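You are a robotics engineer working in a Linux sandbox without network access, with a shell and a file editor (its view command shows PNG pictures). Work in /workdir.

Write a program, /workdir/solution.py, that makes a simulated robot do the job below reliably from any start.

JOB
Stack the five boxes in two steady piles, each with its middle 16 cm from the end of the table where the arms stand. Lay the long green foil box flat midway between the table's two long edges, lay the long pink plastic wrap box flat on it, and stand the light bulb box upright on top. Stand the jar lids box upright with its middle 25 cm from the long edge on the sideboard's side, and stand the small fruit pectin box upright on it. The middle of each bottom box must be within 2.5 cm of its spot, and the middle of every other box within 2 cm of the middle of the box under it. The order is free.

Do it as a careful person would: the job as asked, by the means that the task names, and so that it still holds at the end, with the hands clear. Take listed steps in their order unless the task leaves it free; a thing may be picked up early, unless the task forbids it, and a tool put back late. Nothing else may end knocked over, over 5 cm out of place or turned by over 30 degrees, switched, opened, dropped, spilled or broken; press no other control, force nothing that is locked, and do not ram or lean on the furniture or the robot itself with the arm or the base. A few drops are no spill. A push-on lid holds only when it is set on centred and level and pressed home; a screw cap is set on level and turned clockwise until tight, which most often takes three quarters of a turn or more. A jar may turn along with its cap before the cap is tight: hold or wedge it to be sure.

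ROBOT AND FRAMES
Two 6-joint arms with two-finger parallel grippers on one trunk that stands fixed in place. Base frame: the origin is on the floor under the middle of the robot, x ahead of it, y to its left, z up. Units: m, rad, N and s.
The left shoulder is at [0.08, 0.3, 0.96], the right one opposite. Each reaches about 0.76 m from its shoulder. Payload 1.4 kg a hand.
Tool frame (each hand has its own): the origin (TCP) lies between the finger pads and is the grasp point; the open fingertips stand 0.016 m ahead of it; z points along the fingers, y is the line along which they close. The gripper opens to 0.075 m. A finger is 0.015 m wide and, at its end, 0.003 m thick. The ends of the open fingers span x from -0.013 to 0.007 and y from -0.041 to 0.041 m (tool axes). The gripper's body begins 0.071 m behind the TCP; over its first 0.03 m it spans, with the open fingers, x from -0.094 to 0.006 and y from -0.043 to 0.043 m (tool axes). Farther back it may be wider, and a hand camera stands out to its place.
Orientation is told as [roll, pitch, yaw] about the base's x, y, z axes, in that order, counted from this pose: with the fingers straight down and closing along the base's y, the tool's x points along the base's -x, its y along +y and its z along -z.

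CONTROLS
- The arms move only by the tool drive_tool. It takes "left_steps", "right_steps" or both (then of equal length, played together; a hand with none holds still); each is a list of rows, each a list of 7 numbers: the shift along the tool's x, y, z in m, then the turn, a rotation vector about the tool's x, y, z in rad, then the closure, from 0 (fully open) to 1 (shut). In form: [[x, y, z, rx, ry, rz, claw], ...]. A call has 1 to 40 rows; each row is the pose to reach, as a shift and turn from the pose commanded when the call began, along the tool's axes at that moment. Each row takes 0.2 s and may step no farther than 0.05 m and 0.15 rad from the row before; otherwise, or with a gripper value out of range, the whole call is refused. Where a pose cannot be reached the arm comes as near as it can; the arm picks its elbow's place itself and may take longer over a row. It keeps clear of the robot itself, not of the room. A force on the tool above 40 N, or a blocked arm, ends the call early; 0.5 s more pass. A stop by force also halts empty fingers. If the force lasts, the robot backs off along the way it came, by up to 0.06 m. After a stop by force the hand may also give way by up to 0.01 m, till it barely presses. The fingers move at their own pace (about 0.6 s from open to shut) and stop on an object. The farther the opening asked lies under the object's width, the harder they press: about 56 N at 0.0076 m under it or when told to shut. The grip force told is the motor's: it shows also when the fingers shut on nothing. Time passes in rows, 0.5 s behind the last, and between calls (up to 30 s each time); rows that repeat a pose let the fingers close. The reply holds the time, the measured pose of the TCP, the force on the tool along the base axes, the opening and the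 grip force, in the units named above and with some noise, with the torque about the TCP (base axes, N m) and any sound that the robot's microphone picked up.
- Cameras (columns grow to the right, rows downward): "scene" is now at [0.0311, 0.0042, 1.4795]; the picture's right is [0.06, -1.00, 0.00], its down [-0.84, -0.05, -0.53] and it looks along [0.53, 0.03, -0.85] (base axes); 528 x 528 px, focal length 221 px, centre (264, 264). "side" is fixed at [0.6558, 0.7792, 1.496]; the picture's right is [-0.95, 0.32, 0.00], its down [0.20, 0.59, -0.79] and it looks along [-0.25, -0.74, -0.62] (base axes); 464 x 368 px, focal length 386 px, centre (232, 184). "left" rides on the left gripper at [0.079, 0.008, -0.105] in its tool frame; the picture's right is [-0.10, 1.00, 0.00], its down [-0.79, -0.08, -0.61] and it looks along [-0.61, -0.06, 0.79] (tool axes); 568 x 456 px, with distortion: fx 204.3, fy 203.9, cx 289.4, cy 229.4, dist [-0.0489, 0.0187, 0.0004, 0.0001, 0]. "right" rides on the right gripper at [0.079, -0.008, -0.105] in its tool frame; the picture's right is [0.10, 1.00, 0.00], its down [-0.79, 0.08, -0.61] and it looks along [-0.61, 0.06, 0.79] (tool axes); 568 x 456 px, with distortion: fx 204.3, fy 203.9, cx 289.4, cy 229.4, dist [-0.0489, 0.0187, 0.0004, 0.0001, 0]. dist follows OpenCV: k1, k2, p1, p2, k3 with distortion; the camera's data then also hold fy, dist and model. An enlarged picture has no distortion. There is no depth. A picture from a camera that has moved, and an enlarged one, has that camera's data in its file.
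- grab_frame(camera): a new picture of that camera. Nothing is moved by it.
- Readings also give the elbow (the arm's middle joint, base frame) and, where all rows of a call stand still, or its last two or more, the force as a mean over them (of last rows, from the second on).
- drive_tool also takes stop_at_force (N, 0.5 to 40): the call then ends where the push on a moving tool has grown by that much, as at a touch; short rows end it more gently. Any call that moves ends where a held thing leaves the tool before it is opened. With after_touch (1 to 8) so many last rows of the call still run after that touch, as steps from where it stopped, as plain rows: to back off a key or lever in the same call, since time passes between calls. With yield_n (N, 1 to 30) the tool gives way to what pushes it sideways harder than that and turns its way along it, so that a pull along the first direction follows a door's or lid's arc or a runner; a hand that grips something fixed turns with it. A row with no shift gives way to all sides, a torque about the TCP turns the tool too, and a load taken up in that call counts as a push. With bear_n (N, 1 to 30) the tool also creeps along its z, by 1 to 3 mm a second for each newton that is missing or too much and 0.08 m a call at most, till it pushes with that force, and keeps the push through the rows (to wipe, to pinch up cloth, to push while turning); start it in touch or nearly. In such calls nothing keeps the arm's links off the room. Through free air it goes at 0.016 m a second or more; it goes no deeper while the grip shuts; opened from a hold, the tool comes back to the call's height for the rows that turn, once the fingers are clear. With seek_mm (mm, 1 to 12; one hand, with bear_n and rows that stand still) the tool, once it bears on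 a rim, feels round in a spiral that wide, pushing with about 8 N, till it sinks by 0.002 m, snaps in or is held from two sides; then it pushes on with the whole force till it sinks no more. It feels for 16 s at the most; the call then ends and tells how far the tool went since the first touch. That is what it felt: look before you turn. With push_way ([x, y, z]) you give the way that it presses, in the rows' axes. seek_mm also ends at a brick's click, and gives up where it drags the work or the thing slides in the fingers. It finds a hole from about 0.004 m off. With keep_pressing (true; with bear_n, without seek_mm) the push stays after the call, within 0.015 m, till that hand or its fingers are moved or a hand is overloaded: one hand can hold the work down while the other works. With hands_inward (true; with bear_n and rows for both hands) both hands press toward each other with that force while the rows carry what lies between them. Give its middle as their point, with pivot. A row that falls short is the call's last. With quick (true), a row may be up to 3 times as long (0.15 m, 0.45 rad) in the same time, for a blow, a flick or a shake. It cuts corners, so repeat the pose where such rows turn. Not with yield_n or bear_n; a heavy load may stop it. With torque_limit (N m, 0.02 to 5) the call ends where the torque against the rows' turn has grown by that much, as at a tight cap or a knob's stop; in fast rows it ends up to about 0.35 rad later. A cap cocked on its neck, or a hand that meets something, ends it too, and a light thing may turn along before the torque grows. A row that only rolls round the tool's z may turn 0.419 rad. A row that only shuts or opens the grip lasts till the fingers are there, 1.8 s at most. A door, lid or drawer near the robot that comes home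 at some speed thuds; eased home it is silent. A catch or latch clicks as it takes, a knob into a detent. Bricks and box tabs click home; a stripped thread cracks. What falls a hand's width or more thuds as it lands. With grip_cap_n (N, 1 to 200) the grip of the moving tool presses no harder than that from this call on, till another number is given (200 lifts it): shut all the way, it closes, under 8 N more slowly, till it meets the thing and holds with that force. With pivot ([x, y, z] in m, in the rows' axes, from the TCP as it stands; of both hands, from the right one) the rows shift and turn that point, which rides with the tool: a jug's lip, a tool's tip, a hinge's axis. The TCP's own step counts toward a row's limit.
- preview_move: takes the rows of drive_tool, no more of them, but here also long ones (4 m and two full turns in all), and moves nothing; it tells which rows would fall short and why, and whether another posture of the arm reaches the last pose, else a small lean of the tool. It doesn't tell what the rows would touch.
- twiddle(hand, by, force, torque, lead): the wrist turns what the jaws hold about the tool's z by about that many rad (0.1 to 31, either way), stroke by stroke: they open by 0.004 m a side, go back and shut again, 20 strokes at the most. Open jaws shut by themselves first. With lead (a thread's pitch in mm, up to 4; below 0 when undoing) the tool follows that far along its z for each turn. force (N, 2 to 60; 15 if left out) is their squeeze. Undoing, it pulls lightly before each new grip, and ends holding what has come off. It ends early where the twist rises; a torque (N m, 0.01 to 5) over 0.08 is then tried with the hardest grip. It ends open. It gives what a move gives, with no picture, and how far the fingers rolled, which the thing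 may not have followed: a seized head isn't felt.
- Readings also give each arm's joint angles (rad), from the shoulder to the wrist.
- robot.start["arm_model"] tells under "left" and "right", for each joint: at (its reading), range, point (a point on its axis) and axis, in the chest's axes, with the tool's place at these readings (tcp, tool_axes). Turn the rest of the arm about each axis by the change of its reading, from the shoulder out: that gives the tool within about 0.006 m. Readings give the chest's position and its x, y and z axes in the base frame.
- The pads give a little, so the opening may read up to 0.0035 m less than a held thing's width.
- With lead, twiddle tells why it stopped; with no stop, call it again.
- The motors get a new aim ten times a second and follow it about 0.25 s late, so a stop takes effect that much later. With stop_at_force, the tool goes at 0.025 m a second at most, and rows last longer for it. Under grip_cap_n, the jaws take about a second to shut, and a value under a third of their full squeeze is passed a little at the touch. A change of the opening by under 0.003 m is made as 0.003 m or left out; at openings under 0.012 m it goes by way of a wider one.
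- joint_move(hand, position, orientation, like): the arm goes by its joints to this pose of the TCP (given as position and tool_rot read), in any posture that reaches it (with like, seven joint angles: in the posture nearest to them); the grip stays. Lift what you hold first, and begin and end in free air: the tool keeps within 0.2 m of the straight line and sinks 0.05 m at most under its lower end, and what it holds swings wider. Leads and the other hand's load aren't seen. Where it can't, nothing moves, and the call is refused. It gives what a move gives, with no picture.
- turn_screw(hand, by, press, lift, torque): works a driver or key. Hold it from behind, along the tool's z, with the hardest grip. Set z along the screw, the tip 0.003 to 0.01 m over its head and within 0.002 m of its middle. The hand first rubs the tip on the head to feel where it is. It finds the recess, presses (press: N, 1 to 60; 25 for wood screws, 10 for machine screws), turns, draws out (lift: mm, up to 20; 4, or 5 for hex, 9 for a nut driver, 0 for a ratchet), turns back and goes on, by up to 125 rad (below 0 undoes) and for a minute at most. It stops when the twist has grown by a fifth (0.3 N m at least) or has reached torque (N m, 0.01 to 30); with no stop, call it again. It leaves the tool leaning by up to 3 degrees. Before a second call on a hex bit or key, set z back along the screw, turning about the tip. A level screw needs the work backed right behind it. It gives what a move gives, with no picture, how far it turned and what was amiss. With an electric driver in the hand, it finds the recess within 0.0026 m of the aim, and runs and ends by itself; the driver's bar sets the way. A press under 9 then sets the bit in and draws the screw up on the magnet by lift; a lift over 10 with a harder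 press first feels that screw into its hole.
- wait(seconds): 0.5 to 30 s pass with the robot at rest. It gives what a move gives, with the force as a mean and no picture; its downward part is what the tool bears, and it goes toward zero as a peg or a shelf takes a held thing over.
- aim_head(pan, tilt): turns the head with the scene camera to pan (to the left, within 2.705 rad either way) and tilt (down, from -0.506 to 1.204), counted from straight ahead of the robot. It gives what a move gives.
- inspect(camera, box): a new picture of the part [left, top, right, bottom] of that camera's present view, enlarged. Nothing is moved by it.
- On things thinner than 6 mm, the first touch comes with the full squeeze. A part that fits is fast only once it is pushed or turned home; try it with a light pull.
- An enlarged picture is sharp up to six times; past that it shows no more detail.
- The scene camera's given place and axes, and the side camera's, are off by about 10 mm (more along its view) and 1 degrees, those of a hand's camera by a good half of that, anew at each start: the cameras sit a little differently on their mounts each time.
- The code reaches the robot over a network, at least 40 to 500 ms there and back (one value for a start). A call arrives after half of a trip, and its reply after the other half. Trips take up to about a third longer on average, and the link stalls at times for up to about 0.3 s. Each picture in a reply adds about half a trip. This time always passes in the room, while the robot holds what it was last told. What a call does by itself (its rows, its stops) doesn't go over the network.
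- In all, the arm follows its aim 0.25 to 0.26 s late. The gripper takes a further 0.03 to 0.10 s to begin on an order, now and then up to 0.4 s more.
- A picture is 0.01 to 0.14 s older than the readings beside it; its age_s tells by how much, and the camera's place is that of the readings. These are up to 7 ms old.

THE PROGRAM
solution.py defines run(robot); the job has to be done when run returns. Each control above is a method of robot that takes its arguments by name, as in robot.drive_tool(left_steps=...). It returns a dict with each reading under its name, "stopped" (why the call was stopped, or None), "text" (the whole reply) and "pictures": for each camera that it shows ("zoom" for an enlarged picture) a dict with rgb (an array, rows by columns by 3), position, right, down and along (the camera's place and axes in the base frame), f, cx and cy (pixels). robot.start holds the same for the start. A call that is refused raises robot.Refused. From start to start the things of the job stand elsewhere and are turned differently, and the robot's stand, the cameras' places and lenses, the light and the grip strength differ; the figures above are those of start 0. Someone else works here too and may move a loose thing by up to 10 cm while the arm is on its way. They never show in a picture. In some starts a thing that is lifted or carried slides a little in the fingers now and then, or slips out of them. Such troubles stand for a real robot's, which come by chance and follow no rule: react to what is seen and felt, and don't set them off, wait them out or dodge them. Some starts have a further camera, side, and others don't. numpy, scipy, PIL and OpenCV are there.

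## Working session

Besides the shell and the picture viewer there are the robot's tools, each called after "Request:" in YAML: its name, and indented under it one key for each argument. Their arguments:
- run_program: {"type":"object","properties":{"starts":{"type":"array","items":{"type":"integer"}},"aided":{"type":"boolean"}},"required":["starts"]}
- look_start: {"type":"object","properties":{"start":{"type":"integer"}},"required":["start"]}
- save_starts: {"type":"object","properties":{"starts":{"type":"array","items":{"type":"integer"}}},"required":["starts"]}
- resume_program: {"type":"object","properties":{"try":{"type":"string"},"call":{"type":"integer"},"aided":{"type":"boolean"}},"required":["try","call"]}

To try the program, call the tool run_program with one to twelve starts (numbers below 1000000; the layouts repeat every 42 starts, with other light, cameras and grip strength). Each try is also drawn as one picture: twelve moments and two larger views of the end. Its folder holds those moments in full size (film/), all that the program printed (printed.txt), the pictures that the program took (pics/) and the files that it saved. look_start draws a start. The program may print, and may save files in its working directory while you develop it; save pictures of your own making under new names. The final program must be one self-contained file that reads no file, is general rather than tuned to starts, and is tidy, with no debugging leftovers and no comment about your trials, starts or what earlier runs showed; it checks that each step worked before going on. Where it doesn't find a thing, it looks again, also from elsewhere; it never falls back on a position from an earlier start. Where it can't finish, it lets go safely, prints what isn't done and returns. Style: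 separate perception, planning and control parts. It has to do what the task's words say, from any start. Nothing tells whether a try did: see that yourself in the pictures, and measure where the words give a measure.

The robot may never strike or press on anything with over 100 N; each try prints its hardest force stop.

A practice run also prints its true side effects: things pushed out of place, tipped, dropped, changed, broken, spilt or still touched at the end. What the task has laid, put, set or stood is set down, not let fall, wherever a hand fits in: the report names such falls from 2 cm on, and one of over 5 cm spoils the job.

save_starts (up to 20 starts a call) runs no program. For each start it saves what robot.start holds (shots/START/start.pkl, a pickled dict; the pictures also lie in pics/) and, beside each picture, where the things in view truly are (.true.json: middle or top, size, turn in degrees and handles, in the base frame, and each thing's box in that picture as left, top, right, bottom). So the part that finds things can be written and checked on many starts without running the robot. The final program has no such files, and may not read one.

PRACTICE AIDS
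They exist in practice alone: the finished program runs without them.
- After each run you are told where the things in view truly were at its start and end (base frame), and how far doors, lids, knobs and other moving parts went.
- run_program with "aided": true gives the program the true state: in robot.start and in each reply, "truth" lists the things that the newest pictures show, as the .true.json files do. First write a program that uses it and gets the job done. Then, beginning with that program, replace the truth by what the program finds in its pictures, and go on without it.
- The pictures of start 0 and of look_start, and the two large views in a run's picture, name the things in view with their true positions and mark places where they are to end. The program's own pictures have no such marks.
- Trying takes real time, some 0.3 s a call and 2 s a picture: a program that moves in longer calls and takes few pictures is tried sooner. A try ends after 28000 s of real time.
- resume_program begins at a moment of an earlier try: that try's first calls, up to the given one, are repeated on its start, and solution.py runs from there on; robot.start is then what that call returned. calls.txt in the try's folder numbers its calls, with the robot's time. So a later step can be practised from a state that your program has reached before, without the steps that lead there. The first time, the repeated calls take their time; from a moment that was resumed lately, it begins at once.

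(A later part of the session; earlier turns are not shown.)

```bash
cd /workdir && cat src/d_eyes.py
```

```text
def table_spots(middle, reach):
    x, y = grid(*(np.arange(-reach, reach, SPOT_SIZE) + at for at in middle[:2]))
    return np.stack([x, y, 0 * x + TABLE_HEIGHT], axis=1)


SPOT_SIZE = 0.004
MODEL_SPREAD = np.diag([0.001] * 3 + [0.01] * 3) ** 2      # what a fit may always stray from the belief
RACK = np.stack(grid((0.004,), (-0.03, 0.03), (-0.065, -0.085)), axis=1)      # what drives the fingers
HEAD_POSES = ((0.15, 0.95), (0.0, 0.85), (0.3, 1.05), (0.1, 0.75))


class Eyes:
    """Takes pictures and keeps the belief in step with them."""

    def __init__(self, robot, belief):
        self.robot, self.belief, self.rng = robot, belief, np.random.default_rng(0)
        self.gains = {camera: white_balance(camera, robot.start['pictures'][camera]) for camera in ('scene', *SIDES)}
        self.whole = {}     # each camera's latest whole picture

    # ---- pictures

    def _view(self, camera, picture):
        """A view in which the robot's own parts do not count."""
        belief, view = self.belief, View(camera, picture, self.gains[camera])
        if camera == 'scene':
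            belief.head = camera_pose(picture)
            parts, extra = belief.robot_parts('left') + belief.robot_parts('right'), 0.006
        else:
            belief.read_tool(camera, camera_pose(picture) @ inv(belief.mount[camera]))
            rack = apply(belief.hand(camera), RACK), np.full(len(RACK), 0.004)
            parts, extra = belief.robot_parts(camera)[:3] + [rack], 0.0015
        into_camera = inv(belief.camera(camera))
        for centres, radii in parts:
            view.cover(apply(into_camera, centres), radii + extra)
        return view

    def snapshot(self, camera):
        self.whole[camera] = self._view(camera, self.robot.grab_frame(camera=camera)['pictures'][camera])
        return self.whole[camera]

    def close_up(self, points, camera='scene'):
        """An enlarged part of a camera's picture that holds these points."""
        pixels = self.whole[camera].pixels(apply(inv(self.belief.camera(camera)), points))
        size = self.whole[camera].valid.shape[::-1]
        half = np.clip(np.ptp(pixels, axis=0).max() / 2 + 10, min(size) / 12, min(size) / 2)
        middle = np.clip((pixels.min(axis=0) + pixels.max(axis=0)) / 2, half, size - half)
        box = [int(v) for v in (*(middle - half), *(middle + half))]
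        return self._view(camera, self.robot.inspect(camera=camera, box=box)['pictures']['zoom'])

    def close_up_of(self, *names, margin=0.02):
        return self.close_up(np.vstack([corners(name, self.belief.thing(name), margin) for name in names]))

    def overview(self, right=-0.52, left=0.52):
        """The near part of the table, or a strip of it."""
        x, y, z = grid((-0.03 - HALF['table'][0], 0.6 - HALF['table'][0]), (right, left), (0, 0.12))
        return self.close_up(apply(self.belief.thing('table'), np.stack([x, y, z], axis=1)))

    # ---- following what is known

    def observe(self, view, with_table=False, tries=1):
        """Fit all known things to a view, fuse those that fit, and return every sighting."""
        names = [name for name in self.belief.anchor if with_table or name != 'table']
        if not names:
            return {}
        poses, spread = self.belief.expect(view.camera, names)
        spread = spread + np.kron(np.eye(len(names)), MODEL_SPREAD)
        sightings = max((track(view, poses, spread, self.rng) for _ in range(tries)),
                        key=lambda fit: sum(s.seen * s.share for s in fit.values()))
        good = {name: s for name, s in sightings.items() if s.good}
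        if len(good) >= (1 if tries == 1 else 2):
            self.belief.fuse(view.camera, good)
            return sightings
        return sightings if tries == 1 else {}

    def calibrate_mount(self, side):
        """Find a hand camera's true place from the open fingers in its picture."""
        belief = self.belief
        picture = self.robot.inspect(camera=side, box=[170, 130, 410, 322])['pictures']['zoom']
        belief.mount.setdefault(side, inv(belief.arms[side].forward(belief.joints[side])) @ camera_pose(picture))
        poses, spread = belief.expect(side, [side])
        view = View(side, picture, self.gains[side])
        sighting = max((track(view, {'fingers': poses[side]}, spread, self.rng)['fingers'] for _ in range(3)),
                       key=lambda s: s.share)
        if sighting.share > 0.7:
            belief.fuse(side, {side: sighting})
        return sighting.share > 0.7

    # ---- finding what is not

    def find_table(self, view):
        """Find the table's near end against the floor, then slide it along until the long edges fit too."""
        belief, into_camera = self.belief, inv(self.belief.camera('scene'))
        end, y, yaw = grid(np.arange(0.15, 0.65, 0.01), np.arange(-0.4, 0.41, 0.04), np.radians(np.arange(-15, 16)))
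        ends = pose(turn(2, yaw), np.stack([end, y, 0 * y + TABLE_HEIGHT], axis=1))
        strip = np.stack(grid((0.0, 0.02, 0.05, 0.09), np.linspace(-0.46, 0.46, 24), (0.0,)), axis=1)
        wood = view.blurred(WOOD, 1.0)
        beyond, before = (view.lookup(wood, view.pixels(apply(into_camera @ ends, points))).mean(axis=1)
                          for points in (strip, -strip - [0.02, 0, 0]))
        rough = ends[(beyond - before).argmax()] @ pose(p=HALF['table'] * [1, 0, -1])
        fits = []
        for slide in np.arange(-0.21, 0.22, 0.03):
            T = rough @ pose(p=(0, slide, 0))
            belief.put('table', T, spread_of(T, 0.02, 0.003, 1e-4, 0.02))
            fits.append((track(view, *belief.expect('scene', ['table']), self.rng)['table'], T))
        sighting, T = max(fits, key=lambda fit: fit[0].share)
        belief.forget('table')
        if sighting.share > 0.45:
            belief.put('table', T, spread_of(T, 0.05, 0.003, 1e-4, 0.05))
            belief.fuse('scene', {'table': sighting})
        return 'table' in belief.anchor

    def _guesses(self, view, name, fallen, near):
        """Poses in which a box might rest, on the table or on another box, where its paint shows."""
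        things = self.belief.things()
        x, y = grid(np.arange(-0.03, 0.62, 0.008) - HALF['table'][0], np.arange(-0.48, 0.481, 0.008))
        spots = apply(things['table'], np.stack([x, y, 0 * x], axis=1))
        spots[:, 2] = TABLE_HEIGHT
        if near is not None:
            spots = spots[norm(spots[:, :2] - near[:2]) < 0.15]
        for other in sorted(set(things) - {name, 'table'}, key=lambda n: top_of(n, things[n])):
            if other not in self.belief.holder:
                above = np.column_stack([spots[:, :2], np.full(len(spots), place(things[other])[2])])
                spots[box_distance(above, things[other], HALF[other]) < 0, 2] = top_of(other, things[other])
        faces = [(0, 0.0, 180)] if not fallen else [(1, np.pi / 2, 360), (0, np.pi / 2, 360), (0, np.pi, 180)]
        into_camera, paint, guesses = inv(self.belief.camera(view.camera)), view.blurred(PAINT[name], 3), []
        for axis, angle, span in faces:
            lying = pose(turn(axis, angle))
            height = resting_frame(name, lying)[1][2]
            tops = apply(into_camera, spots + 2 * height * UP)
            pixels = view.pixels(tops)
            shown = (view.lookup(paint, pixels) > 0.25) | (view.lookup(view.valid, pixels) == 0) & (near is not None)
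            yaws = np.radians(np.arange(0, span, 6 if HALF[name][0] > 0.1 else 12))
            guesses.append((pose(turn(2, yaws)[:, None], spots[shown] + height * UP) @ lying).reshape(-1, 4, 4))
        return np.concatenate(guesses)

    def _fit(self, view, name, T):
        """The sighting of a box that may rest at about this pose, and its pose by that sighting."""
        camera, spread = self.belief.camera(view.camera), spread_of(T, 0.007, 0.003, 0.02, 0.08)
        others = {other: inv(camera) @ U for other, U in self.belief.things().items()}
        sighting = track(view, {name: inv(camera) @ T}, spread, self.rng, others)[name]
        return sighting, levelled(name, camera @ sighting.fitted, bottom_of(name, T))

    def _candidates(self, view, name, fallen, near):
        guesses = self._guesses(view, name, fallen, near)
        if not len(guesses):
            return []
        scores = contrast(view, name, inv(self.belief.camera(view.camera)) @ guesses)
        fits = [self._fit(view, name, T) for T in best_distinct(guesses, scores, 8, 0.02)]
        return [(sighting.share, name, T) for sighting, T in fits if sighting.good and sighting.seen > 100]

    def _fits_better_on_table(self, view, name, T, sighting):
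        """Whether a box that seems to rest on another one may rather be farther off, on the table."""
        height, ray = bottom_of(name, T) - TABLE_HEIGHT, place(T) - place(self.belief.camera(view.camera))
        return height > 0.01 and self._fit(view, name, shifted(T, -height * ray / ray[2]))[0].share > sighting.share

    def find(self, view, names, fallen=False, near=None):
        """Search a view for these boxes, trying the best fits first in a close-up. Returns those found."""
        belief, found, tried = self.belief, set(), []
        candidates = [c for name in names for c in self._candidates(view, name, fallen, near)]
        for _, name, T in sorted(candidates, key=lambda candidate: -candidate[0]):
            taken = [(n, belief.thing(n)) for n in belief.boxes() if n in found or n not in names]
            if (name in found or any(gap_between(name, T, n, U) < -0.008 for n, U in taken)
                    or any(n == name and distance(T, U) < 0.008 for n, U in tried)):
                continue
            tried.append((name, T))
            close_up = self.close_up(corners(name, T, 0.02), view.camera)
            sighting, T = self._fit(close_up, name, T)
            if sighting.sure and not self._fits_better_on_table(close_up, name, T, sighting):
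                belief.put(name, T, resting_spread(T, 0.02, 0.15))
                belief.fuse(view.camera, {name: sighting})
                found.add(name)
        return found

    def search_view(self, view):
        """Search a view for all boxes whose places are not known, standing or fallen."""
        for fallen in (False, True, False):
            self.find(view, self.belief.missing(), fallen)

    # ---- the table's top

    def _cloth_and_wood(self, spots):
        """At which of these points of the table the head sees a placemat, and at which bare wood."""
        view, into_camera = self.close_up(spots), inv(self.belief.camera('scene'))
        X = apply(into_camera, spots)
        shown = sample(view.valid, view.pixels(X)) > 0.99
        for name in self.belief.boxes():
            shown &= ~hidden(X, into_camera @ self.belief.thing(name), HALF[name] + 0.01)
        return [shown & (view.lookup(view.paints[..., paint], view.pixels(X)) > 0.8) for paint in (CLOTH, WOOD)]

    def cloth_beside(self, name):
        """Where a placemat reaches up to a box, or None."""
        T = self.belief.thing(name)
        spots = table_spots(place(T), 0.22)
        beside = spots[self._cloth_and_wood(spots)[0] & (box_distance(spots, T, HALF[name]) < 0.04)]
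        return beside.mean(axis=0) if len(beside) * SPOT_SIZE ** 2 > 2e-4 else None

    def watch_cloth(self, point):
        """Note how the placemats lie round a point. Returns a test of whether they have moved since."""
        spots = table_spots(point, 0.35)
        cloth, wood = self._cloth_and_wood(spots)

        def has_moved():
            cloth_now, wood_now = self._cloth_and_wood(spots)
            return np.sum(cloth & wood_now | wood & cloth_now) * SPOT_SIZE ** 2 > 5e-4

        return has_moved

    # ---- looking round

    def locate_table(self):
        """Find the table and confirm it in an enlarged picture, turning the head if need be."""
        for pan, tilt in HEAD_POSES:
            self.belief.read(self.robot.aim_head(pan=pan, tilt=tilt))
            view = self.snapshot('scene')
            if self.find_table(view):
                self.observe(view, with_table=True)
                if self.observe(self.overview(), with_table=True)['table'].good:
                    return True
        return False

    def survey(self, closely=()):
        """With the arms out of the way, confirm each box where it is thought to be or find it anew."""
        belief = self.belief
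        for name in belief.boxes():
            belief.loosen(name, spread_of(belief.thing(name), 0.002, 0.0005, 0.005, 0.02))
        overview = self.overview()
        confirmed = self._confirmed(overview, with_table=True) - set(closely)
        for name in belief.boxes():
            if name not in confirmed:
                confirmed |= self._confirmed(self.close_up_of(name))
        if set(belief.boxes()) - confirmed:
            confirmed |= self.find(overview, belief.missing())      # a fallen box may cover one that does not show
        scene = Scene(belief.things())
        for name in belief.boxes():
            if name not in confirmed and not confirmed & set(scene.resting_on(name)):
                belief.forget(name)
        self.search_view(overview)
        for middle in (0.0, 0.3, -0.3):
            if belief.missing():
                self.search_view(self.overview(middle - 0.22, middle + 0.22))

    def _confirmed(self, view, with_table=False):
        return {name for name, s in self.observe(view, with_table).items() if s.good and s.seen > 150}

    def glance(self, side, around=()):
        """Look with a hand's camera, and with the head's around some boxes.

        Returns the boxes that were seen, and those that should have been but were not.
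        """
        belief, held = self.belief, self.belief.held_by(side)
        views = [self.snapshot(side)] + ([self.close_up_of(*around, margin=0.08)] if around else [])
        seen, missed = set(), set()
        if held:
            belief.loosen(held, sliding_spread(belief.in_hand(held), 0.002, 0.03, 0.0005))
            self._follow_slide(views, held)
        for view in views:
            sightings = self.observe(view)
            seen |= {name for name, s in sightings.items() if s.good}
            missed |= {name for name, s in sightings.items() if s.missed}
        for name in sorted(missed - seen - {held}) if around else ():
            for fallen in (False, True):
                if name not in seen:
                    seen |= self.find(views[-1], [name], fallen, near=place(belief.thing(name)))
        return seen, missed - seen

    def _fit_held(self, view, name, T, leeway):
        """The sighting of a box that may be held at about this pose, and its pose in the hand by that."""
        belief = self.belief
        hand = inv(belief.camera(view.camera)) @ belief.hand(belief.holder[name])
        others, spread = belief.expect(view.camera, belief.boxes())[0], belief.expect(view.camera, [name])[1]
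        sighting = track(view, {name: hand @ T}, spread + MODEL_SPREAD + leeway, self.rng, others)[name]
        return sighting, inv(hand) @ sighting.fitted

    def _slides(self, name):
        """Poses in the hand to which a held box may have slid and swung, short of what lies under it."""
        hand, held = self.belief.hand(self.belief.holder[name]), self.belief.in_hand(name)
        down = unit(-hand[2, :3] * [1, 0, 1])
        fall, drift, swing = grid(np.arange(-0.016, 0.045, 0.004), np.arange(-0.016, 0.017, 0.004),
                                  np.radians(np.arange(-24, 25, 3)))
        slides = pose(turn(1, swing), np.outer(fall, down) + np.outer(drift, np.cross(down, (0, 1, 0)))) @ held
        return slides[self._is_above_floor(name, slides)]

    def _is_above_floor(self, name, in_hand):
        belief = self.belief
        floor = Scene(belief.things()).floor_under(name, belief.thing(name))
        return lowest_point(name, belief.hand(belief.holder[name]) @ in_hand) > min(
            floor, lowest_point(name, belief.thing(name))) - 0.005

    def _sighting_at(self, view, name, T):
        """The sighting of a box held at this very pose."""
        sighting, fitted = self._fit_held(view, name, T, 0.0)
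        return sighting if distance(fitted, T) < 0.015 else replace(sighting, matched=0.0, share=0.0)

    def _slid_poses(self, view, others, name):
        """Poses in the hand that fit a view, each also as the other views would have it."""
        belief, held, guesses = self.belief, self.belief.in_hand(name), self._slides(name)
        leeway, poses = sliding_spread(held, 0.003, 0.04, 0.002), []
        scores = contrast(view, name, inv(belief.camera(view.camera)) @ belief.hand(belief.holder[name]) @ guesses)
        for guess in [held, *best_distinct(guesses, scores, 5, 0.006)]:
            sighting, T = self._fit_held(view, name, guess, leeway)
            if sighting.share > 0.7 and all(distance(T, U) > 0.004 for U in poses):
                poses += [T] + [self._fit_held(other, name, T, leeway)[1] for other in others]
        return [T for T in poses if self._is_above_floor(name, T)]

    def _follow_slide(self, views, name):
        """If a held box does not fit all views where it was, seek it as far as it may have slid and swung."""
        before = {view: self._sighting_at(view, name, self.belief.in_hand(name)) for view in views}
        views = [view for view in views if before[view].seen > 40]
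        if sum(before[view].seen for view in views) < 120:
            return

        def gain(T):
            after = {view: self._sighting_at(view, name, T) for view in views}
            return sum((after[view].matched - before[view].matched) / max(after[view].seen, before[view].seen, 100)
                       for view in views)

        gains = [(gain(T), T) for view in views if before[view].share < 0.85
                 for T in self._slid_poses(view, [other for other in views if other is not view], name)]
        most, T = max(gains, key=lambda option: option[0], default=(0.0, None))
        if most > 0.3:
            self.belief.put(name, T, sliding_spread(T, 0.004, 0.05, 0.002), self.belief.holder[name])
```

```bash
cd /workdir && sed -n 1,260p src/e_plan.py
```

```text
# ======================================================================================
# Planning
# ======================================================================================

LIFT = 0.025        # how high a box is carried over the table
CROSSING = 0.04     # and how high over other boxes, which leaves it room to slide in the fingers
PASSING = 0.035     # how far it keeps from them on its way
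VIEW_BACK = 0.05    # how much farther back than need be a hand takes its first look

# Centres and half sizes of what is to be kept clear of: the robot's shelf in the base frame;
# the table, the chairs' backs and the tableware from the middle of the table's near end.
SHELF = ((0.03, 0.0, 0.84), (0.13, 0.42, 0.05))
FURNITURE = {
    'table': ((0.85, 0.0, -0.1), (0.85, 0.48, 0.1)),
    'left chairs': ((0.85, 0.9, -0.2), (0.7, 0.14, 0.42)),
    'right chairs': ((0.85, -0.9, -0.2), (0.7, 0.14, 0.42)),
    'tableware': ((0.9, 0.0, 0.1), (0.28, 0.13, 0.13)),
}


@dataclass
class Move:
    """One box's way from where it is to a target pose."""
    name: str
    side: str
    grasp: np.ndarray       # the tool in the box's frame
    back: float             # how far behind that, along the fingers, they are clear of the box
    opening: float
    target: np.ndarray
    cost: float


def shortfall(value, wanted, least):
    """A cost that is nil from the wanted value up, one at the least value, and endless under it."""
    return np.where(value < least, np.inf, np.clip((wanted - value) / (wanted - least), 0, 1) ** 2)


def carrying_height(name, target):
    """How high over its target a box is brought in."""
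    return LIFT if bottom_of(name, target) < TABLE_HEIGHT + 0.012 else CROSSING


def clearance(T, balls, obstacles):
    """How far balls that ride with the tool keep from all obstacles."""
    centres = apply(T, balls[:, :3])
    return np.min([(box_distance(centres, U, half) - balls[:, 3]).min(axis=-1) for U, half in obstacles], axis=0)


def rises(T, balls, obstacles):
    """By how much ways of tool poses must rise for balls in the tool's frame to pass all obstacles.

    Near its ends a way need not keep much farther from an obstacle than the end itself does.
    """
    centres, rise = apply(T, balls[:, :3]), np.zeros(T.shape[:-2])
    way = way_lengths(pose(axes(T), place(T) * [1, 1, 0]))
    for U, half in obstacles:
        first, last = (box_distance(centres[0, [0, -1]], U, half) - balls[:, 3]).min(axis=1)
        margin = np.minimum(PASSING, np.minimum(first + 0.3 * way, last + 0.3 * (way[:, -1:] - way)) - 0.001)
        near = box_distance(place(T) * [1, 1, 0] + place(U) * UP, U, half) < 0.3
        reach, points = balls[:, 3] + margin[near][:, None], centres[near]
        gap = np.maximum(box_distance(points * [1, 1, 0] + place(U) * UP, U, half), 0)
        height = U[2, 3] + np.abs(U[2, :3]) @ half + np.sqrt(np.maximum(reach ** 2 - gap ** 2, 0))
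        rise[near] = np.maximum(rise[near], ((height - points[..., 2]) * (gap < reach)).max(axis=1))
    return rise


@cache
def grasps_of(half, askew):
    """Tool poses that fit round a level box of these half sizes, with their back-offs and costs.

    Askew ones reach farther: they lean or are turned, and line the box up as the fingers close.
    """
    long = half[0] > 0.1
    offsets = np.array([0, 0.02, 0.035, 0.05, 0.08, 0.11] if long else [0, 0.012, 0.025, 0.04])
    offsets = offsets[offsets < half[0] - 0.017]
    depths = np.minimum((0.038, 0.028, 0.018, 0.008), 2 * half[2] - np.array((0.03, 0.03, 0.037, 0.037)))
    leans, skews = np.radians((range(-16, 17, 4), range(-20, 21, 5)) if askew else ([0], [0]))
    flip, tilt, offset, depth, lean, skew = grid(
        (0, np.pi), np.radians(np.arange(-60, 61, 10 if askew else 5)), np.union1d(-offsets, offsets),
        np.unique(depths if askew else depths[:3]), leans, skews)
    grasp = pose(turn(2, flip) @ turn(1, tilt) @ TOOL_DOWN, np.stack([offset, 0 * offset, half[2] - depth], axis=1))
    middle = place(backed(grasp, (depth / np.cos(tilt) - 0.016) / 2))
    grasp = pivoted(middle, np.stack([0 * lean] * 3 + [lean, 0 * lean, skew], axis=1)) @ grasp
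    back = (depth + 0.034) / np.cos(tilt)
    cost = ((tilt / 0.7) ** 2 + (offset / (0.035 if long else 0.025)) ** 2 + 60 * (depths.max() - depth)
            + (lean / 0.1) ** 2 + (skew / 0.2) ** 2)
    fingers = np.vstack(gripper_parts(min(FULL_OPENING, 2 * half[1] + 0.03))[:2])
    fits = np.ones(len(grasp), bool)
    for share in (0, 0.3, 0.6):
        fits[fits] = clearance(backed(grasp[fits], share * back[fits]), fingers, [(np.eye(4), half)]) > 0.002
    return grasp[fits], back[fits], cost[fits]


class Layout(Scene):
    """Where the table and the boxes are, or would be, and what that means for the job."""

    def __init__(self, things):
        super().__init__(things)
        self.end = pose(axes(things['table']), place(things['table'] @ pose(p=-HALF['table'] * [1, 0, 0])))
        self.end[2, 3] = TABLE_HEIGHT

    def changed(self, name, T):
        return Layout(self.things | {name: T})

    def obstacles(self, without=None, sunk=0.0):
        """Poses and half sizes of what the robot must keep clear of; the furniture may be sunk a little."""
        return ([(pose(p=SHELF[0]), SHELF[1])]
                + [(self.end @ pose(p=centre - sunk * UP), half) for centre, half in FURNITURE.values()]
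                + [(T, HALF[name]) for name, T in self.boxes.items() if name != without])

    def goal(self, name):
        """Where a box belongs: on its support as that stands, or else as that is to stand."""
        support = SUPPORT[name]
        if support == 'table':
            return self.end @ pose(p=(FROM_END, FROM_RIGHT_EDGE[name] - HALF['table'][1], HALF[name][2]))
        under = self.boxes[support] if self.is_placed(support) else self.goal(support)
        return levelled(name, under, top_of(support, under))

    def is_placed(self, name, leniency=1.0):
        support = SUPPORT[name]
        if name not in self.boxes or support != 'table' and not self.is_placed(support):
            return False
        T = self.boxes[name]
        miss = place(inv(self.goal(name)) @ T)
        allowed = (0.02, 0.02) if support == 'table' else (0.015, 0.6 * HALF[support][1])
        return T[2, 2] > np.cos(0.12) and abs(miss[2]) < 0.012 and norm(miss[:2] / allowed) < leniency

    def unplaced(self):
        return [name for name in BOXES if not self.is_placed(name)]

    def in_the_way(self, name):
        """Boxes that lie on this one, or on or close beside its goal."""
        goal = self.goal(name)
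        return self.resting_on(name) + [
            other for other, U in self.boxes.items() if other != name and not self.is_placed(other)
            and gap_between(name, goal, other, U) < 0.022]


class Planner:
    """Chooses moves, grasps and ways from the belief; it moves nothing."""

    def __init__(self, belief):
        self.belief, self.rng = belief, np.random.default_rng(0)
        self.variety = 0.0      # random cost on grasps, so that one that has failed is not chosen for ever

    def layout(self):
        return Layout(self.belief.things())

    # ---- what is possible

    def strain(self, side, T):
        """The cost of holding the tool at these poses; endless where the arm cannot."""
        q, spare = self.belief.joints_for(side, T)
        return shortfall(spare, 0.02, 0.003) + shortfall(self.belief.arms[side].room(q), 0.15, 0.035)

    def body_clearance(self, side, T, obstacles):
        """The clearance of the gripper's body, its camera and the forearm."""
        arm = self.belief.arms[side]
        links, radii = link_balls(arm.chain(arm.inverse(T)[0])[0])
        forearm = np.min([box_distance(links[1], U, half).min(axis=-1) for U, half in obstacles], axis=0) - radii[0]
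        return np.minimum(forearm, clearance(T, np.vstack(gripper_parts(0)[2:]), obstacles))

    def tightness(self, side, name, layout, tools, back):
        """The cost of passing between the grip and its back-off pose, and the best opening for it."""
        way = backed(tools[:, None], back[:, None] * [0, 0.3, 0.6, 1])
        own, others = [(layout.boxes[name], HALF[name])], layout.obstacles(without=name)
        cost = 3 * shortfall(self.body_clearance(side, way, own).min(axis=1), 0.018, 0.006)
        cost += 3 * shortfall(self.body_clearance(side, way, others).min(axis=1), 0.025, 0.008)
        width = 2 * resting_frame(name, layout.boxes[name])[1][1]
        openings = sorted({min(FULL_OPENING, width + extra) for extra in (0.03, 0.02, 0.014, 0.01)}, reverse=True)
        costs = []
        for opening in openings:
            fingers = np.vstack(gripper_parts(opening)[:2])
            costs.append(3 * shortfall(clearance(way[:, :3], fingers, own).min(axis=1), 0.008, 0.002)
                         + 3 * shortfall(clearance(way[:, :3], fingers, others).min(axis=1), 0.012, -0.001))
        return cost + np.min(costs, axis=0), np.array(openings)[np.argmin(costs, axis=0)]

    # ---- grasps

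    @staticmethod
    def grasps(name, T, askew):
        """Ways to take a box by its broad sides: tool poses in its frame, back-offs and costs."""
        frame, half = resting_frame(name, T)
        grasp, back, cost = grasps_of(tuple(half), askew)
        return frame @ grasp, back, cost

    def lifted(self, side, T):
        """Tool poses just above the given ones: straight up, or drawn in a little where the arm is short."""
        inward = unit((self.belief.arms[side].base - place(T)) * [1, 1, 0])
        straight = shifted(T, LIFT * UP)
        short = self.belief.joints_for(side, straight)[1] < 0.008
        return shifted(straight, 0.012 * inward * short[..., None])

    def _transfers(self, side, name, layout, targets, askew):
        """The best move with one hand to each target."""
        T = layout.boxes[name]
        grasp, back, cost = self.grasps(name, T, askew)
        cost = cost + 2 * self.strain(side, T @ grasp) + self.variety * self.rng.random(len(cost))
        grasp, back, cost = (a[np.isfinite(cost)] for a in (grasp, back, cost))
        if not len(cost):
            return
        cost += self.strain(side, backed(T @ grasp, back + 0.01)) + self.strain(side, self.lifted(side, T @ grasp))
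        for target in targets:
            tools = target @ grasp
            turning = norm(rotvec(axes(target) @ axes(T).T))
            above = shifted(tools, carrying_height(name, target) * UP)
            total = (cost + 2 * self.strain(side, tools) + self.strain(side, above)
                     + self.strain(side, backed(tools, back)) + (0.1 * turning if turning < 2.6 else np.inf))
            order, best = np.argsort(total)[:min(np.isfinite(total).sum(), 600)], None
            for batch in np.array_split(order, len(order) // 40 + 1):
                if not len(batch) or best and total[batch[0]] >= best.cost - 0.3:
                    break
                taking, openings = self.tightness(side, name, layout, T @ grasp[batch], back[batch])
                leaving, _ = self.tightness(side, name, layout.changed(name, target), tools[batch], back[batch])
                costs = total[batch] + taking + leaving
                k = costs.argmin()
                if costs[k] < (best.cost if best else np.inf):
                    i = batch[k]
                    best = Move(name, side, grasp[i], back[i], openings[k], target, costs[k])
            if best:
                yield best

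    def _with_flight(self, move, layout):
        start = self.lifted(move.side, layout.boxes[move.name] @ move.grasp)
        goal = shifted(move.target @ move.grasp, carrying_height(move.name, move.target) * UP)
        _, cost = self.flight(move.side, move.name, layout, inv(move.grasp), start, goal)
        return replace(move, cost=move.cost + cost)

    def transfer(self, name, layout, target, askew=True):
        """The best move that brings a box to a pose, or to that pose turned end for end; or None."""
        targets = [target, pose(turn(2, np.pi) @ axes(target), place(target))]
        best, least = None, np.inf
        for crooked in (False, True) if askew else (False,):
            moves = [move for side in SIDES for move in self._transfers(side, name, layout, targets, crooked)]
            for move in sorted(moves, key=lambda move: move.cost):
                if move.cost < least - 0.5:
                    move = self._with_flight(move, layout)
                    if move.cost < least:
                        best, least = move, move.cost
            if least < 7:
                break
        return best

    # ---- the ends of a move, as things stand

    def hover(self, side, standoff):
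        """The pose from which a hand takes its first look at a box."""
        options = backed(standoff, VIEW_BACK * np.array([1, 0.7, 0.4, 0.2]))
        clear = self.way_clearance(side, options, self.layout().obstacles())
        return options[np.argmin(self.strain(side, options) + shortfall(clear, 0.03, 0) + 0.3 * np.arange(4))]

    def can_enter(self, move):
        """Whether the fingers still have room round the box."""
        tool = self.belief.thing(move.name) @ move.grasp
        way = backed(tool, move.back * np.linspace(0, 1, 4))
        return self.way_clearance(move.side, way, self.layout().obstacles(without=move.name)).min() > -0.003

    def holding(self, side, target, height):
```

```bash
cd /workdir && sed -n 261,500p src/e_plan.py
```

```text
        """The tool pose that holds a box this high over a target, as level as the arm allows, or None."""
        name = self.belief.held_by(side)
        tools = target @ inv(self.belief.in_hand(name))
        swing, inward = grid(np.radians(np.arange(-9, 10, 1.5)), (0, 0.004, 0.008))
        boxes = pivoted(place(target), np.outer(swing, np.append(np.zeros(3), tools[:3, 1]))) @ target
        shifts = (np.outer(inward, unit((self.belief.arms[side].base - place(tools)) * [1, 1, 0]))
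                  + np.outer(lowest_point(name, target) - lowest_point(name, boxes), UP))
        down = shifted(boxes, shifts) @ inv(target) @ tools
        up = shifted(down, height * UP)
        clear = self.body_clearance(side, down, self.layout().obstacles(without=name))
        cost = (0.3 * (self.strain(side, up) + self.strain(side, down)) + shortfall(clear, 0.01, 0.002)
                + np.abs(swing) / 0.05 + inward / 0.004)
        return up[cost.argmin()] if np.isfinite(cost.min()) else None

    def tug(self, side, away_from, way):
        """The tool pose that takes a held box a short way from a point, clear of the other boxes."""
        name, layout = self.belief.held_by(side), self.layout()
        headings = turn(2, np.arange(16) * np.pi / 8)[:, :, 0]
        tools = shifted(self.belief.hand(side), way * headings)
        boxes = tools @ self.belief.in_hand(name)
        gaps = [gap_between(name, boxes, other, U) for other, U in layout.boxes.items() if other != name]
        clear = np.min([self.way_clearance(side, tools, layout.obstacles(without=name)), *gaps], axis=0)
        cost = (self.strain(side, tools) + 3 * shortfall(clear, 0.025, 0.0)
                + headings @ unit(away_from - place(layout.boxes[name])))
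        return tools[cost.argmin()] if np.isfinite(cost.min()) else self.belief.hand(side)

    def peeling(self, side, point, height):
        """The tool pose that raises a held box to this height at its end near a point, and the rest less."""
        name, hand = self.belief.held_by(side), self.belief.hand(side)
        swing, rise = grid(np.radians(np.arange(-16, 17, 2)), np.arange(0, height, 0.005))
        tools = shifted(hand @ pose(turn(1, swing)), np.outer(rise, UP))
        boxes, corner = tools @ self.belief.in_hand(name), SKELETON[name]
        corner = corner[norm(apply(self.belief.thing(name), corner) - point).argmin()]
        lack = np.maximum(TABLE_HEIGHT + height - apply(boxes, corner[None])[:, 0, 2], 0)
        cost = (self.strain(side, tools) + shortfall(lowest_point(name, boxes) - TABLE_HEIGHT, 0.025, 0.01)
                + lack / 0.005 + rise / 0.05)
        return tools[cost.argmin()]

    def release(self, side, name):
        """The opening with which to let go of a box, and how far the fingers then have to back off."""
        tool, layout = self.belief.hand(side), self.layout()
        depth = top_of(name, layout.boxes[name]) - tool[2, 3]
        back = (max(depth, 0) + 0.034) / max(-tool[2, 2], 0.5)
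        return self.tightness(side, name, layout, tool[None], np.array([back]))[1][0], back

    def way_back(self, side, way):
        """The pose behind the present one, along the fingers as nearly as the arm can."""
        hand = self.belief.hand(side)
        middles = apply(inv(hand), np.array([place(T) for T in self.belief.things().values()]))
        off_centre = middles[norm(middles * [0.3, 1, 0.5]).argmin(), 1]
        goal = hand @ pose(p=(0, off_centre * (abs(off_centre) < 0.008), -way))
        along, swing = grid(np.arange(-0.03, 0.031, 0.01), np.arange(-0.3, 0.31, 0.05))
        options = goal @ pose(turn(1, swing), along[:, None] * [1, 0, 0])
        sinking = np.maximum(goal[2, 3] - options[:, 2, 3], 0)
        cost = self.strain(side, options) + np.abs(swing) / 0.1 + np.abs(along) / 0.01 + sinking / 0.002
        return options[cost.argmin()]

    # ---- the order of work

    def spots(self, name, layout):
        """Free poses on the table where a box could wait, the handiest first."""
        T, long = layout.boxes[name], HALF[name][0] > 0.1
        frame = resting_frame(name, T)[0]
        heading = (inv(layout.end) @ T @ frame)[:3, 0]
        x, y, yaw, upright = grid(np.arange(0.07 if not long else 0.11, 0.24 if long else 0.19, 0.02),
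                                  np.arange(-0.4, 0.401, 0.02), (0, np.arctan2(heading[1], heading[0])), (1, 0))
        lying = np.where(upright[:, None, None], np.eye(4), inv(frame))
        height = np.where(upright, HALF[name][2], resting_frame(name, T)[1][2])
        spots = layout.end @ pose(turn(2, yaw), np.stack([x, y, height], axis=1)) @ lying
        spots = spots[(upright == 1) | (T[2, 2] < 0.9)]
        around = [(other, U) for other, U in layout.boxes.items() if other != name]
        around += [(other, layout.goal(other)) for other in layout.unplaced()
                   if SUPPORT[other] == 'table' and other != name]
        gap = np.min([gap_between(name, spots, other, U) for other, U in around], axis=0)
        reach = np.min([norm(place(spots)[:, :2] - arm.base[:2]) for arm in self.belief.arms.values()], axis=0)
        way = 5 * norm(place(spots) - place(T)) + 3 * norm(place(spots) - place(layout.goal(name)))
        crookedness = 1 - np.abs((inv(layout.end) @ spots)[:, 0, 0]) + 3 * (1 - spots[:, 2, 2])
        cost = 4 * shortfall(gap, 0.06, 0.024) + way + (np.maximum(np.abs(reach - 0.4), 0.04) / 0.08) ** 2 + crookedness
        return best_distinct(spots[np.isfinite(cost)], -cost[np.isfinite(cost)], 10, 0.035)

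    def refuges(self, name, origin):
        """Where a held box can be set down at short notice."""
        layout, T = self.layout(), self.belief.thing(name)
        below = levelled(name, T, TABLE_HEIGHT)
        on_table = (np.abs(place(inv(layout.things['table']) @ below)[:2]) < HALF['table'][:2] - 0.06).all()
        return [U for U in [below] * int(on_table) + [origin] + self.spots(name, layout) if layout.is_free(name, U)]

    def detour(self, mover, name, layout):
        """A move that sets one box aside, and its cost together with that of then placing the named box."""
        best = None, np.inf
        for rank, spot in enumerate(self.spots(mover, layout)):
            move = self.transfer(mover, layout, spot)
            if move and distance(move.target, layout.boxes[mover]) > 0.025:
                after = layout.changed(mover, move.target)
                free = Layout({n: T for n, T in after.things.items() if n not in after.in_the_way(name)})
                onward = self.transfer(name, free, after.goal(name), askew=False)
                cost = move.cost + (onward.cost if onward else 40) + 0.3 * rank
                best = min(best, (move, cost), key=lambda option: option[1])
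                if best[1] < 9 + rank:
                    break
        return best

    def next_move(self, name):
        """The next step towards having a box in its place, or None."""
        layout = self.layout()
        if not len(self.grasps(name, layout.boxes[name], askew=False)[0]):
            return None
        blockers = layout.in_the_way(name)
        if blockers:
            return self.detour(layout.uppermost(blockers[0]), name, layout)[0]
        direct = self.transfer(name, layout, layout.goal(name), askew=SUPPORT[name] == 'table')
        options = [(direct, direct.cost)] if direct else []
        movers = [name] + [other for other in layout.unplaced() if other != name and other in layout.boxes
                           and min(gap_between(name, T, other, layout.boxes[other])
                                   for T in (layout.boxes[name], layout.goal(name))) < 0.15]
        for mover in movers:
            if min((cost for _, cost in options), default=np.inf) > 10:
                move, cost = self.detour(layout.uppermost(mover), name, layout)
                options.append((move, 0.7 * cost + 1))
        return min(options, key=lambda option: option[1])[0]

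    def correction(self, name):
        """A move that sets right a box that has come down only just within bounds, or None."""
        layout = self.layout()
        if layout.is_placed(name) and not layout.is_placed(name, leniency=0.7) and not layout.resting_on(name):
            return self.transfer(name, layout, layout.goal(name), askew=False)
        return None

    # ---- ways

    def line(self, side, goal):
        """Joint readings along the straight way to a true pose, or None."""
        start = self.belief.hand(side)
        steps = int(way_lengths(np.array([start, goal]))[-1] / 0.01) + 2
        q, spare = self.belief.joints_for(side, between(start, goal, np.linspace(0, 1, steps)[1:]))
        reachable = spare[-1] > 0.0005 and self.belief.arms[side].room(q[-1]) > 0.01
        return np.vstack([self.belief.joints[side], q]) if reachable else None

    def way_clearance(self, side, T, obstacles):
        """The clearance of an arm with its fingers as they are."""
        fingers = np.vstack(gripper_parts(self.belief.opening[side])[:2])
        return np.minimum(clearance(T, fingers, obstacles), self.body_clearance(side, T, obstacles))

    def _joint_way(self, side, goal, boldness):
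        """A way through joint space that rises after the start and before the goal."""
        arm, stops = self.belief.arms[side], [self.belief.joints[side], goal]
        detours = [end + boldness * self.rng.normal((0, -0.35, 0, 0, 0, 0), (0.15, 0.2, 0.3, 0.3, 0.1, 0.1))
                   for end in stops]
        stops[1:1] = [np.clip(q, arm.range[:, 0] + 0.2, arm.range[:, 1] - 0.08)
                      for q in detours if boldness and self.rng.random() < 0.7]
        legs = [np.linspace(a, b, int(norm(b - a) / 0.06) + 2)[1:] for a, b in zip(stops, stops[1:])]
        return np.vstack([stops[0], *legs])

    def route(self, side, goal, margin):
        """Joint readings along which an empty hand goes high and clear to a true pose, or None."""
        obstacles, end = self.layout().obstacles(), self.belief.joints_for(side, goal)[0]
        best, best_cost, best_lack = None, np.inf, np.inf
        for attempt in range(400):
            q = self._joint_way(side, end, min(attempt / 20, self.rng.uniform(0.0, 1.3)))
            T = self.belief.hand(side, q=q)
            way, lowness = way_lengths(T), np.clip((0.95 - place(T)[1:, 2]) / 0.05, 0, 1)
            cost = way[-1] + 4 * norm(np.diff(place(T)[:, :2], axis=0)) @ lowness
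            if cost < best_cost:
                clear = self.way_clearance(side, T, obstacles)
                wanted = np.minimum(margin, np.minimum(clear[0] + 0.2 * way, clear[-1] + 0.2 * (way[-1] - way)))
                lack = np.max(wanted - clear)
                if cost + 60 * lack < best_cost and (clear > wanted - 0.4 * np.abs(wanted) - 0.002).all():
                    best, best_cost, best_lack = q, cost + 60 * lack, lack
            if attempt >= 40 and best_lack < 0.002 + attempt * 3e-5:
                break
        return best

    def _flights(self, side, name, layout, in_hand, start, goal, shapes):
        """For each shape of a way over the table: the lowest tool poses that are clear, and their cost."""
        s = np.linspace(0, 1, 31)
        bends = np.einsum('nk,mkj->mnj', np.sin(np.pi * np.outer(s, (1, 2, 3))), shapes[:, :6].reshape(-1, 3, 2))
        begin = np.clip(shapes[:, 6:7], 0, 0.6)
        turned = np.clip((s - begin) / (np.clip(shapes[:, 7:], begin + 0.4, 1) - begin), 0, 1)
        T = pose(axes(between(start, goal, turned)), place(between(start, goal, s)))
        T[..., :2, 3] += bends
        T[:, 1:-1, 2, 3] = low = min(start[2, 3], goal[2, 3])
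        balls = np.vstack([*gripper_parts(2 * HALF[name].min()),
                           np.pad(apply(in_hand, SKELETON[name]), ((0, 0), (0, 1)))])
        heights = T[..., 2, 3] + rises(T, balls, layout.obstacles(without=name, sunk=PASSING - 0.8 * LIFT))
        T[:, 1:-1, 2, 3] = np.minimum(np.maximum.accumulate(heights, axis=1),
                                      np.maximum.accumulate(heights[:, ::-1], axis=1)[:, ::-1])[:, 1:-1]
        off_table = (np.abs(place(inv(layout.things['table']) @ T @ in_hand)) - HALF['table'])[..., :2].max(axis=-1)
        risk = np.clip((T[..., 2, 3] - low) / 0.06, 0, 1) + 2 * np.clip(1 + off_table / 0.05, 0, 1)
        q, spare = self.belief.joints_for(side, T[:, 1:-1])
        lack = np.maximum(0.003 - spare, 0) + 0.1 * np.maximum(0.03 - self.belief.arms[side].room(q), 0)
        lack = lack.max(axis=1) + 0.1 * (np.abs(np.diff(q, axis=1)).max(axis=(1, 2)) > 0.7)
        steps = np.diff(way_lengths(T), axis=1)
        return T, np.sum(steps * (1 + 2 * (risk[:, 1:] + risk[:, :-1])), axis=1), lack

    def flight(self, side, name, layout, in_hand, start, goal):
        """Tool poses that carry a box low, round the others or else over them, or None; and their cost."""
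        shapes, spread = np.array([[0.0] * 7 + [1.0]]), np.array([0.07, 0.07, 0.04, 0.04, 0.02, 0.02, 0.4, 0.4])
        direct = distance(start, goal) + 4 * abs(goal[2, 3] - start[2, 3])
        for round_ in range(5):
            T, cost, lack = self._flights(side, name, layout, in_hand, start, goal, shapes)
            best = np.argmin(cost + 200 * lack + 5 * (lack > 0))
            if not lack[best] and cost[best] < direct + 0.05 + 0.1 * round_:
                break
            shapes = np.vstack([shapes[best], self.rng.normal(shapes[best], 0.6 ** round_ * spread, (20, 8))])
        return (None, np.inf) if lack[best] else (T[best], cost[best])

    def carrying_route(self, side, goal):
        """Joint readings that bring a held box towards a tool pose, and whether they go all the way.

        They end before a climb that is not close by, so that the box can be looked at while it is low.
        """
        belief, name = self.belief, self.belief.held_by(side)
        T = self.flight(side, name, self.layout(), belief.in_hand(name), belief.hand(side), goal)[0]
        if T is None:
            return None, True
        climb = np.argmax(T[:, 2, 3] > T[0, 2, 3] + 0.025)
        whole = way_lengths(T)[max(climb - 1, 0)] < 0.05
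        T = T if whole else T[:climb]
        legs = [between(A, B, np.linspace(0, 1, int(distance(A, B) / 0.015) + 2)[1:]) for A, B in zip(T, T[1:])]
        return np.vstack([belief.joints[side], belief.joints_for(side, np.concatenate(legs))[0]]), whole

    def viewpoints(self, side, earlier):
        """High poses from which a hand's camera sees the boxes, those most unlike earlier ones first."""
        belief, layout, sign = self.belief, self.layout(), 1 if side == 'left' else -1
        draws = self.rng.uniform((0.25, 0.0, 0.97, -0.7, -0.9, -1.5), (0.6, 0.42, 1.06, 0.7, 0.1, 1.5), (1500, 6))
        T = tool_pose(draws[:, :3] * [1, sign, 1], draws[:, 3:])
        T = T[self.strain(side, T) < 0.1]
        T = T[self.way_clearance(side, T, layout.obstacles()) > 0.08]
        sights = np.array([place(layout.boxes.get(name, layout.goal(name))) for name in BOXES])
        X = apply(inv(T @ belief.mount[side]), sights)
        shown = ((np.abs(X[..., 0]) < 1.05 * X[..., 2]) & (X[..., 1] < -0.1 * np.abs(X[..., 2]))
                 & (X[..., 1] > -0.85 * X[..., 2])).sum(axis=1)
        q = belief.joints_for(side, T)[0]
        unlike = np.min([norm((q - other) * [1, 1, 1, 1, 1.5, 0.5]) for other in earlier], axis=0) if earlier else 0
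        return T[np.argsort(-np.minimum(shown, 3 if earlier else 5) - unlike)[:5]]
```

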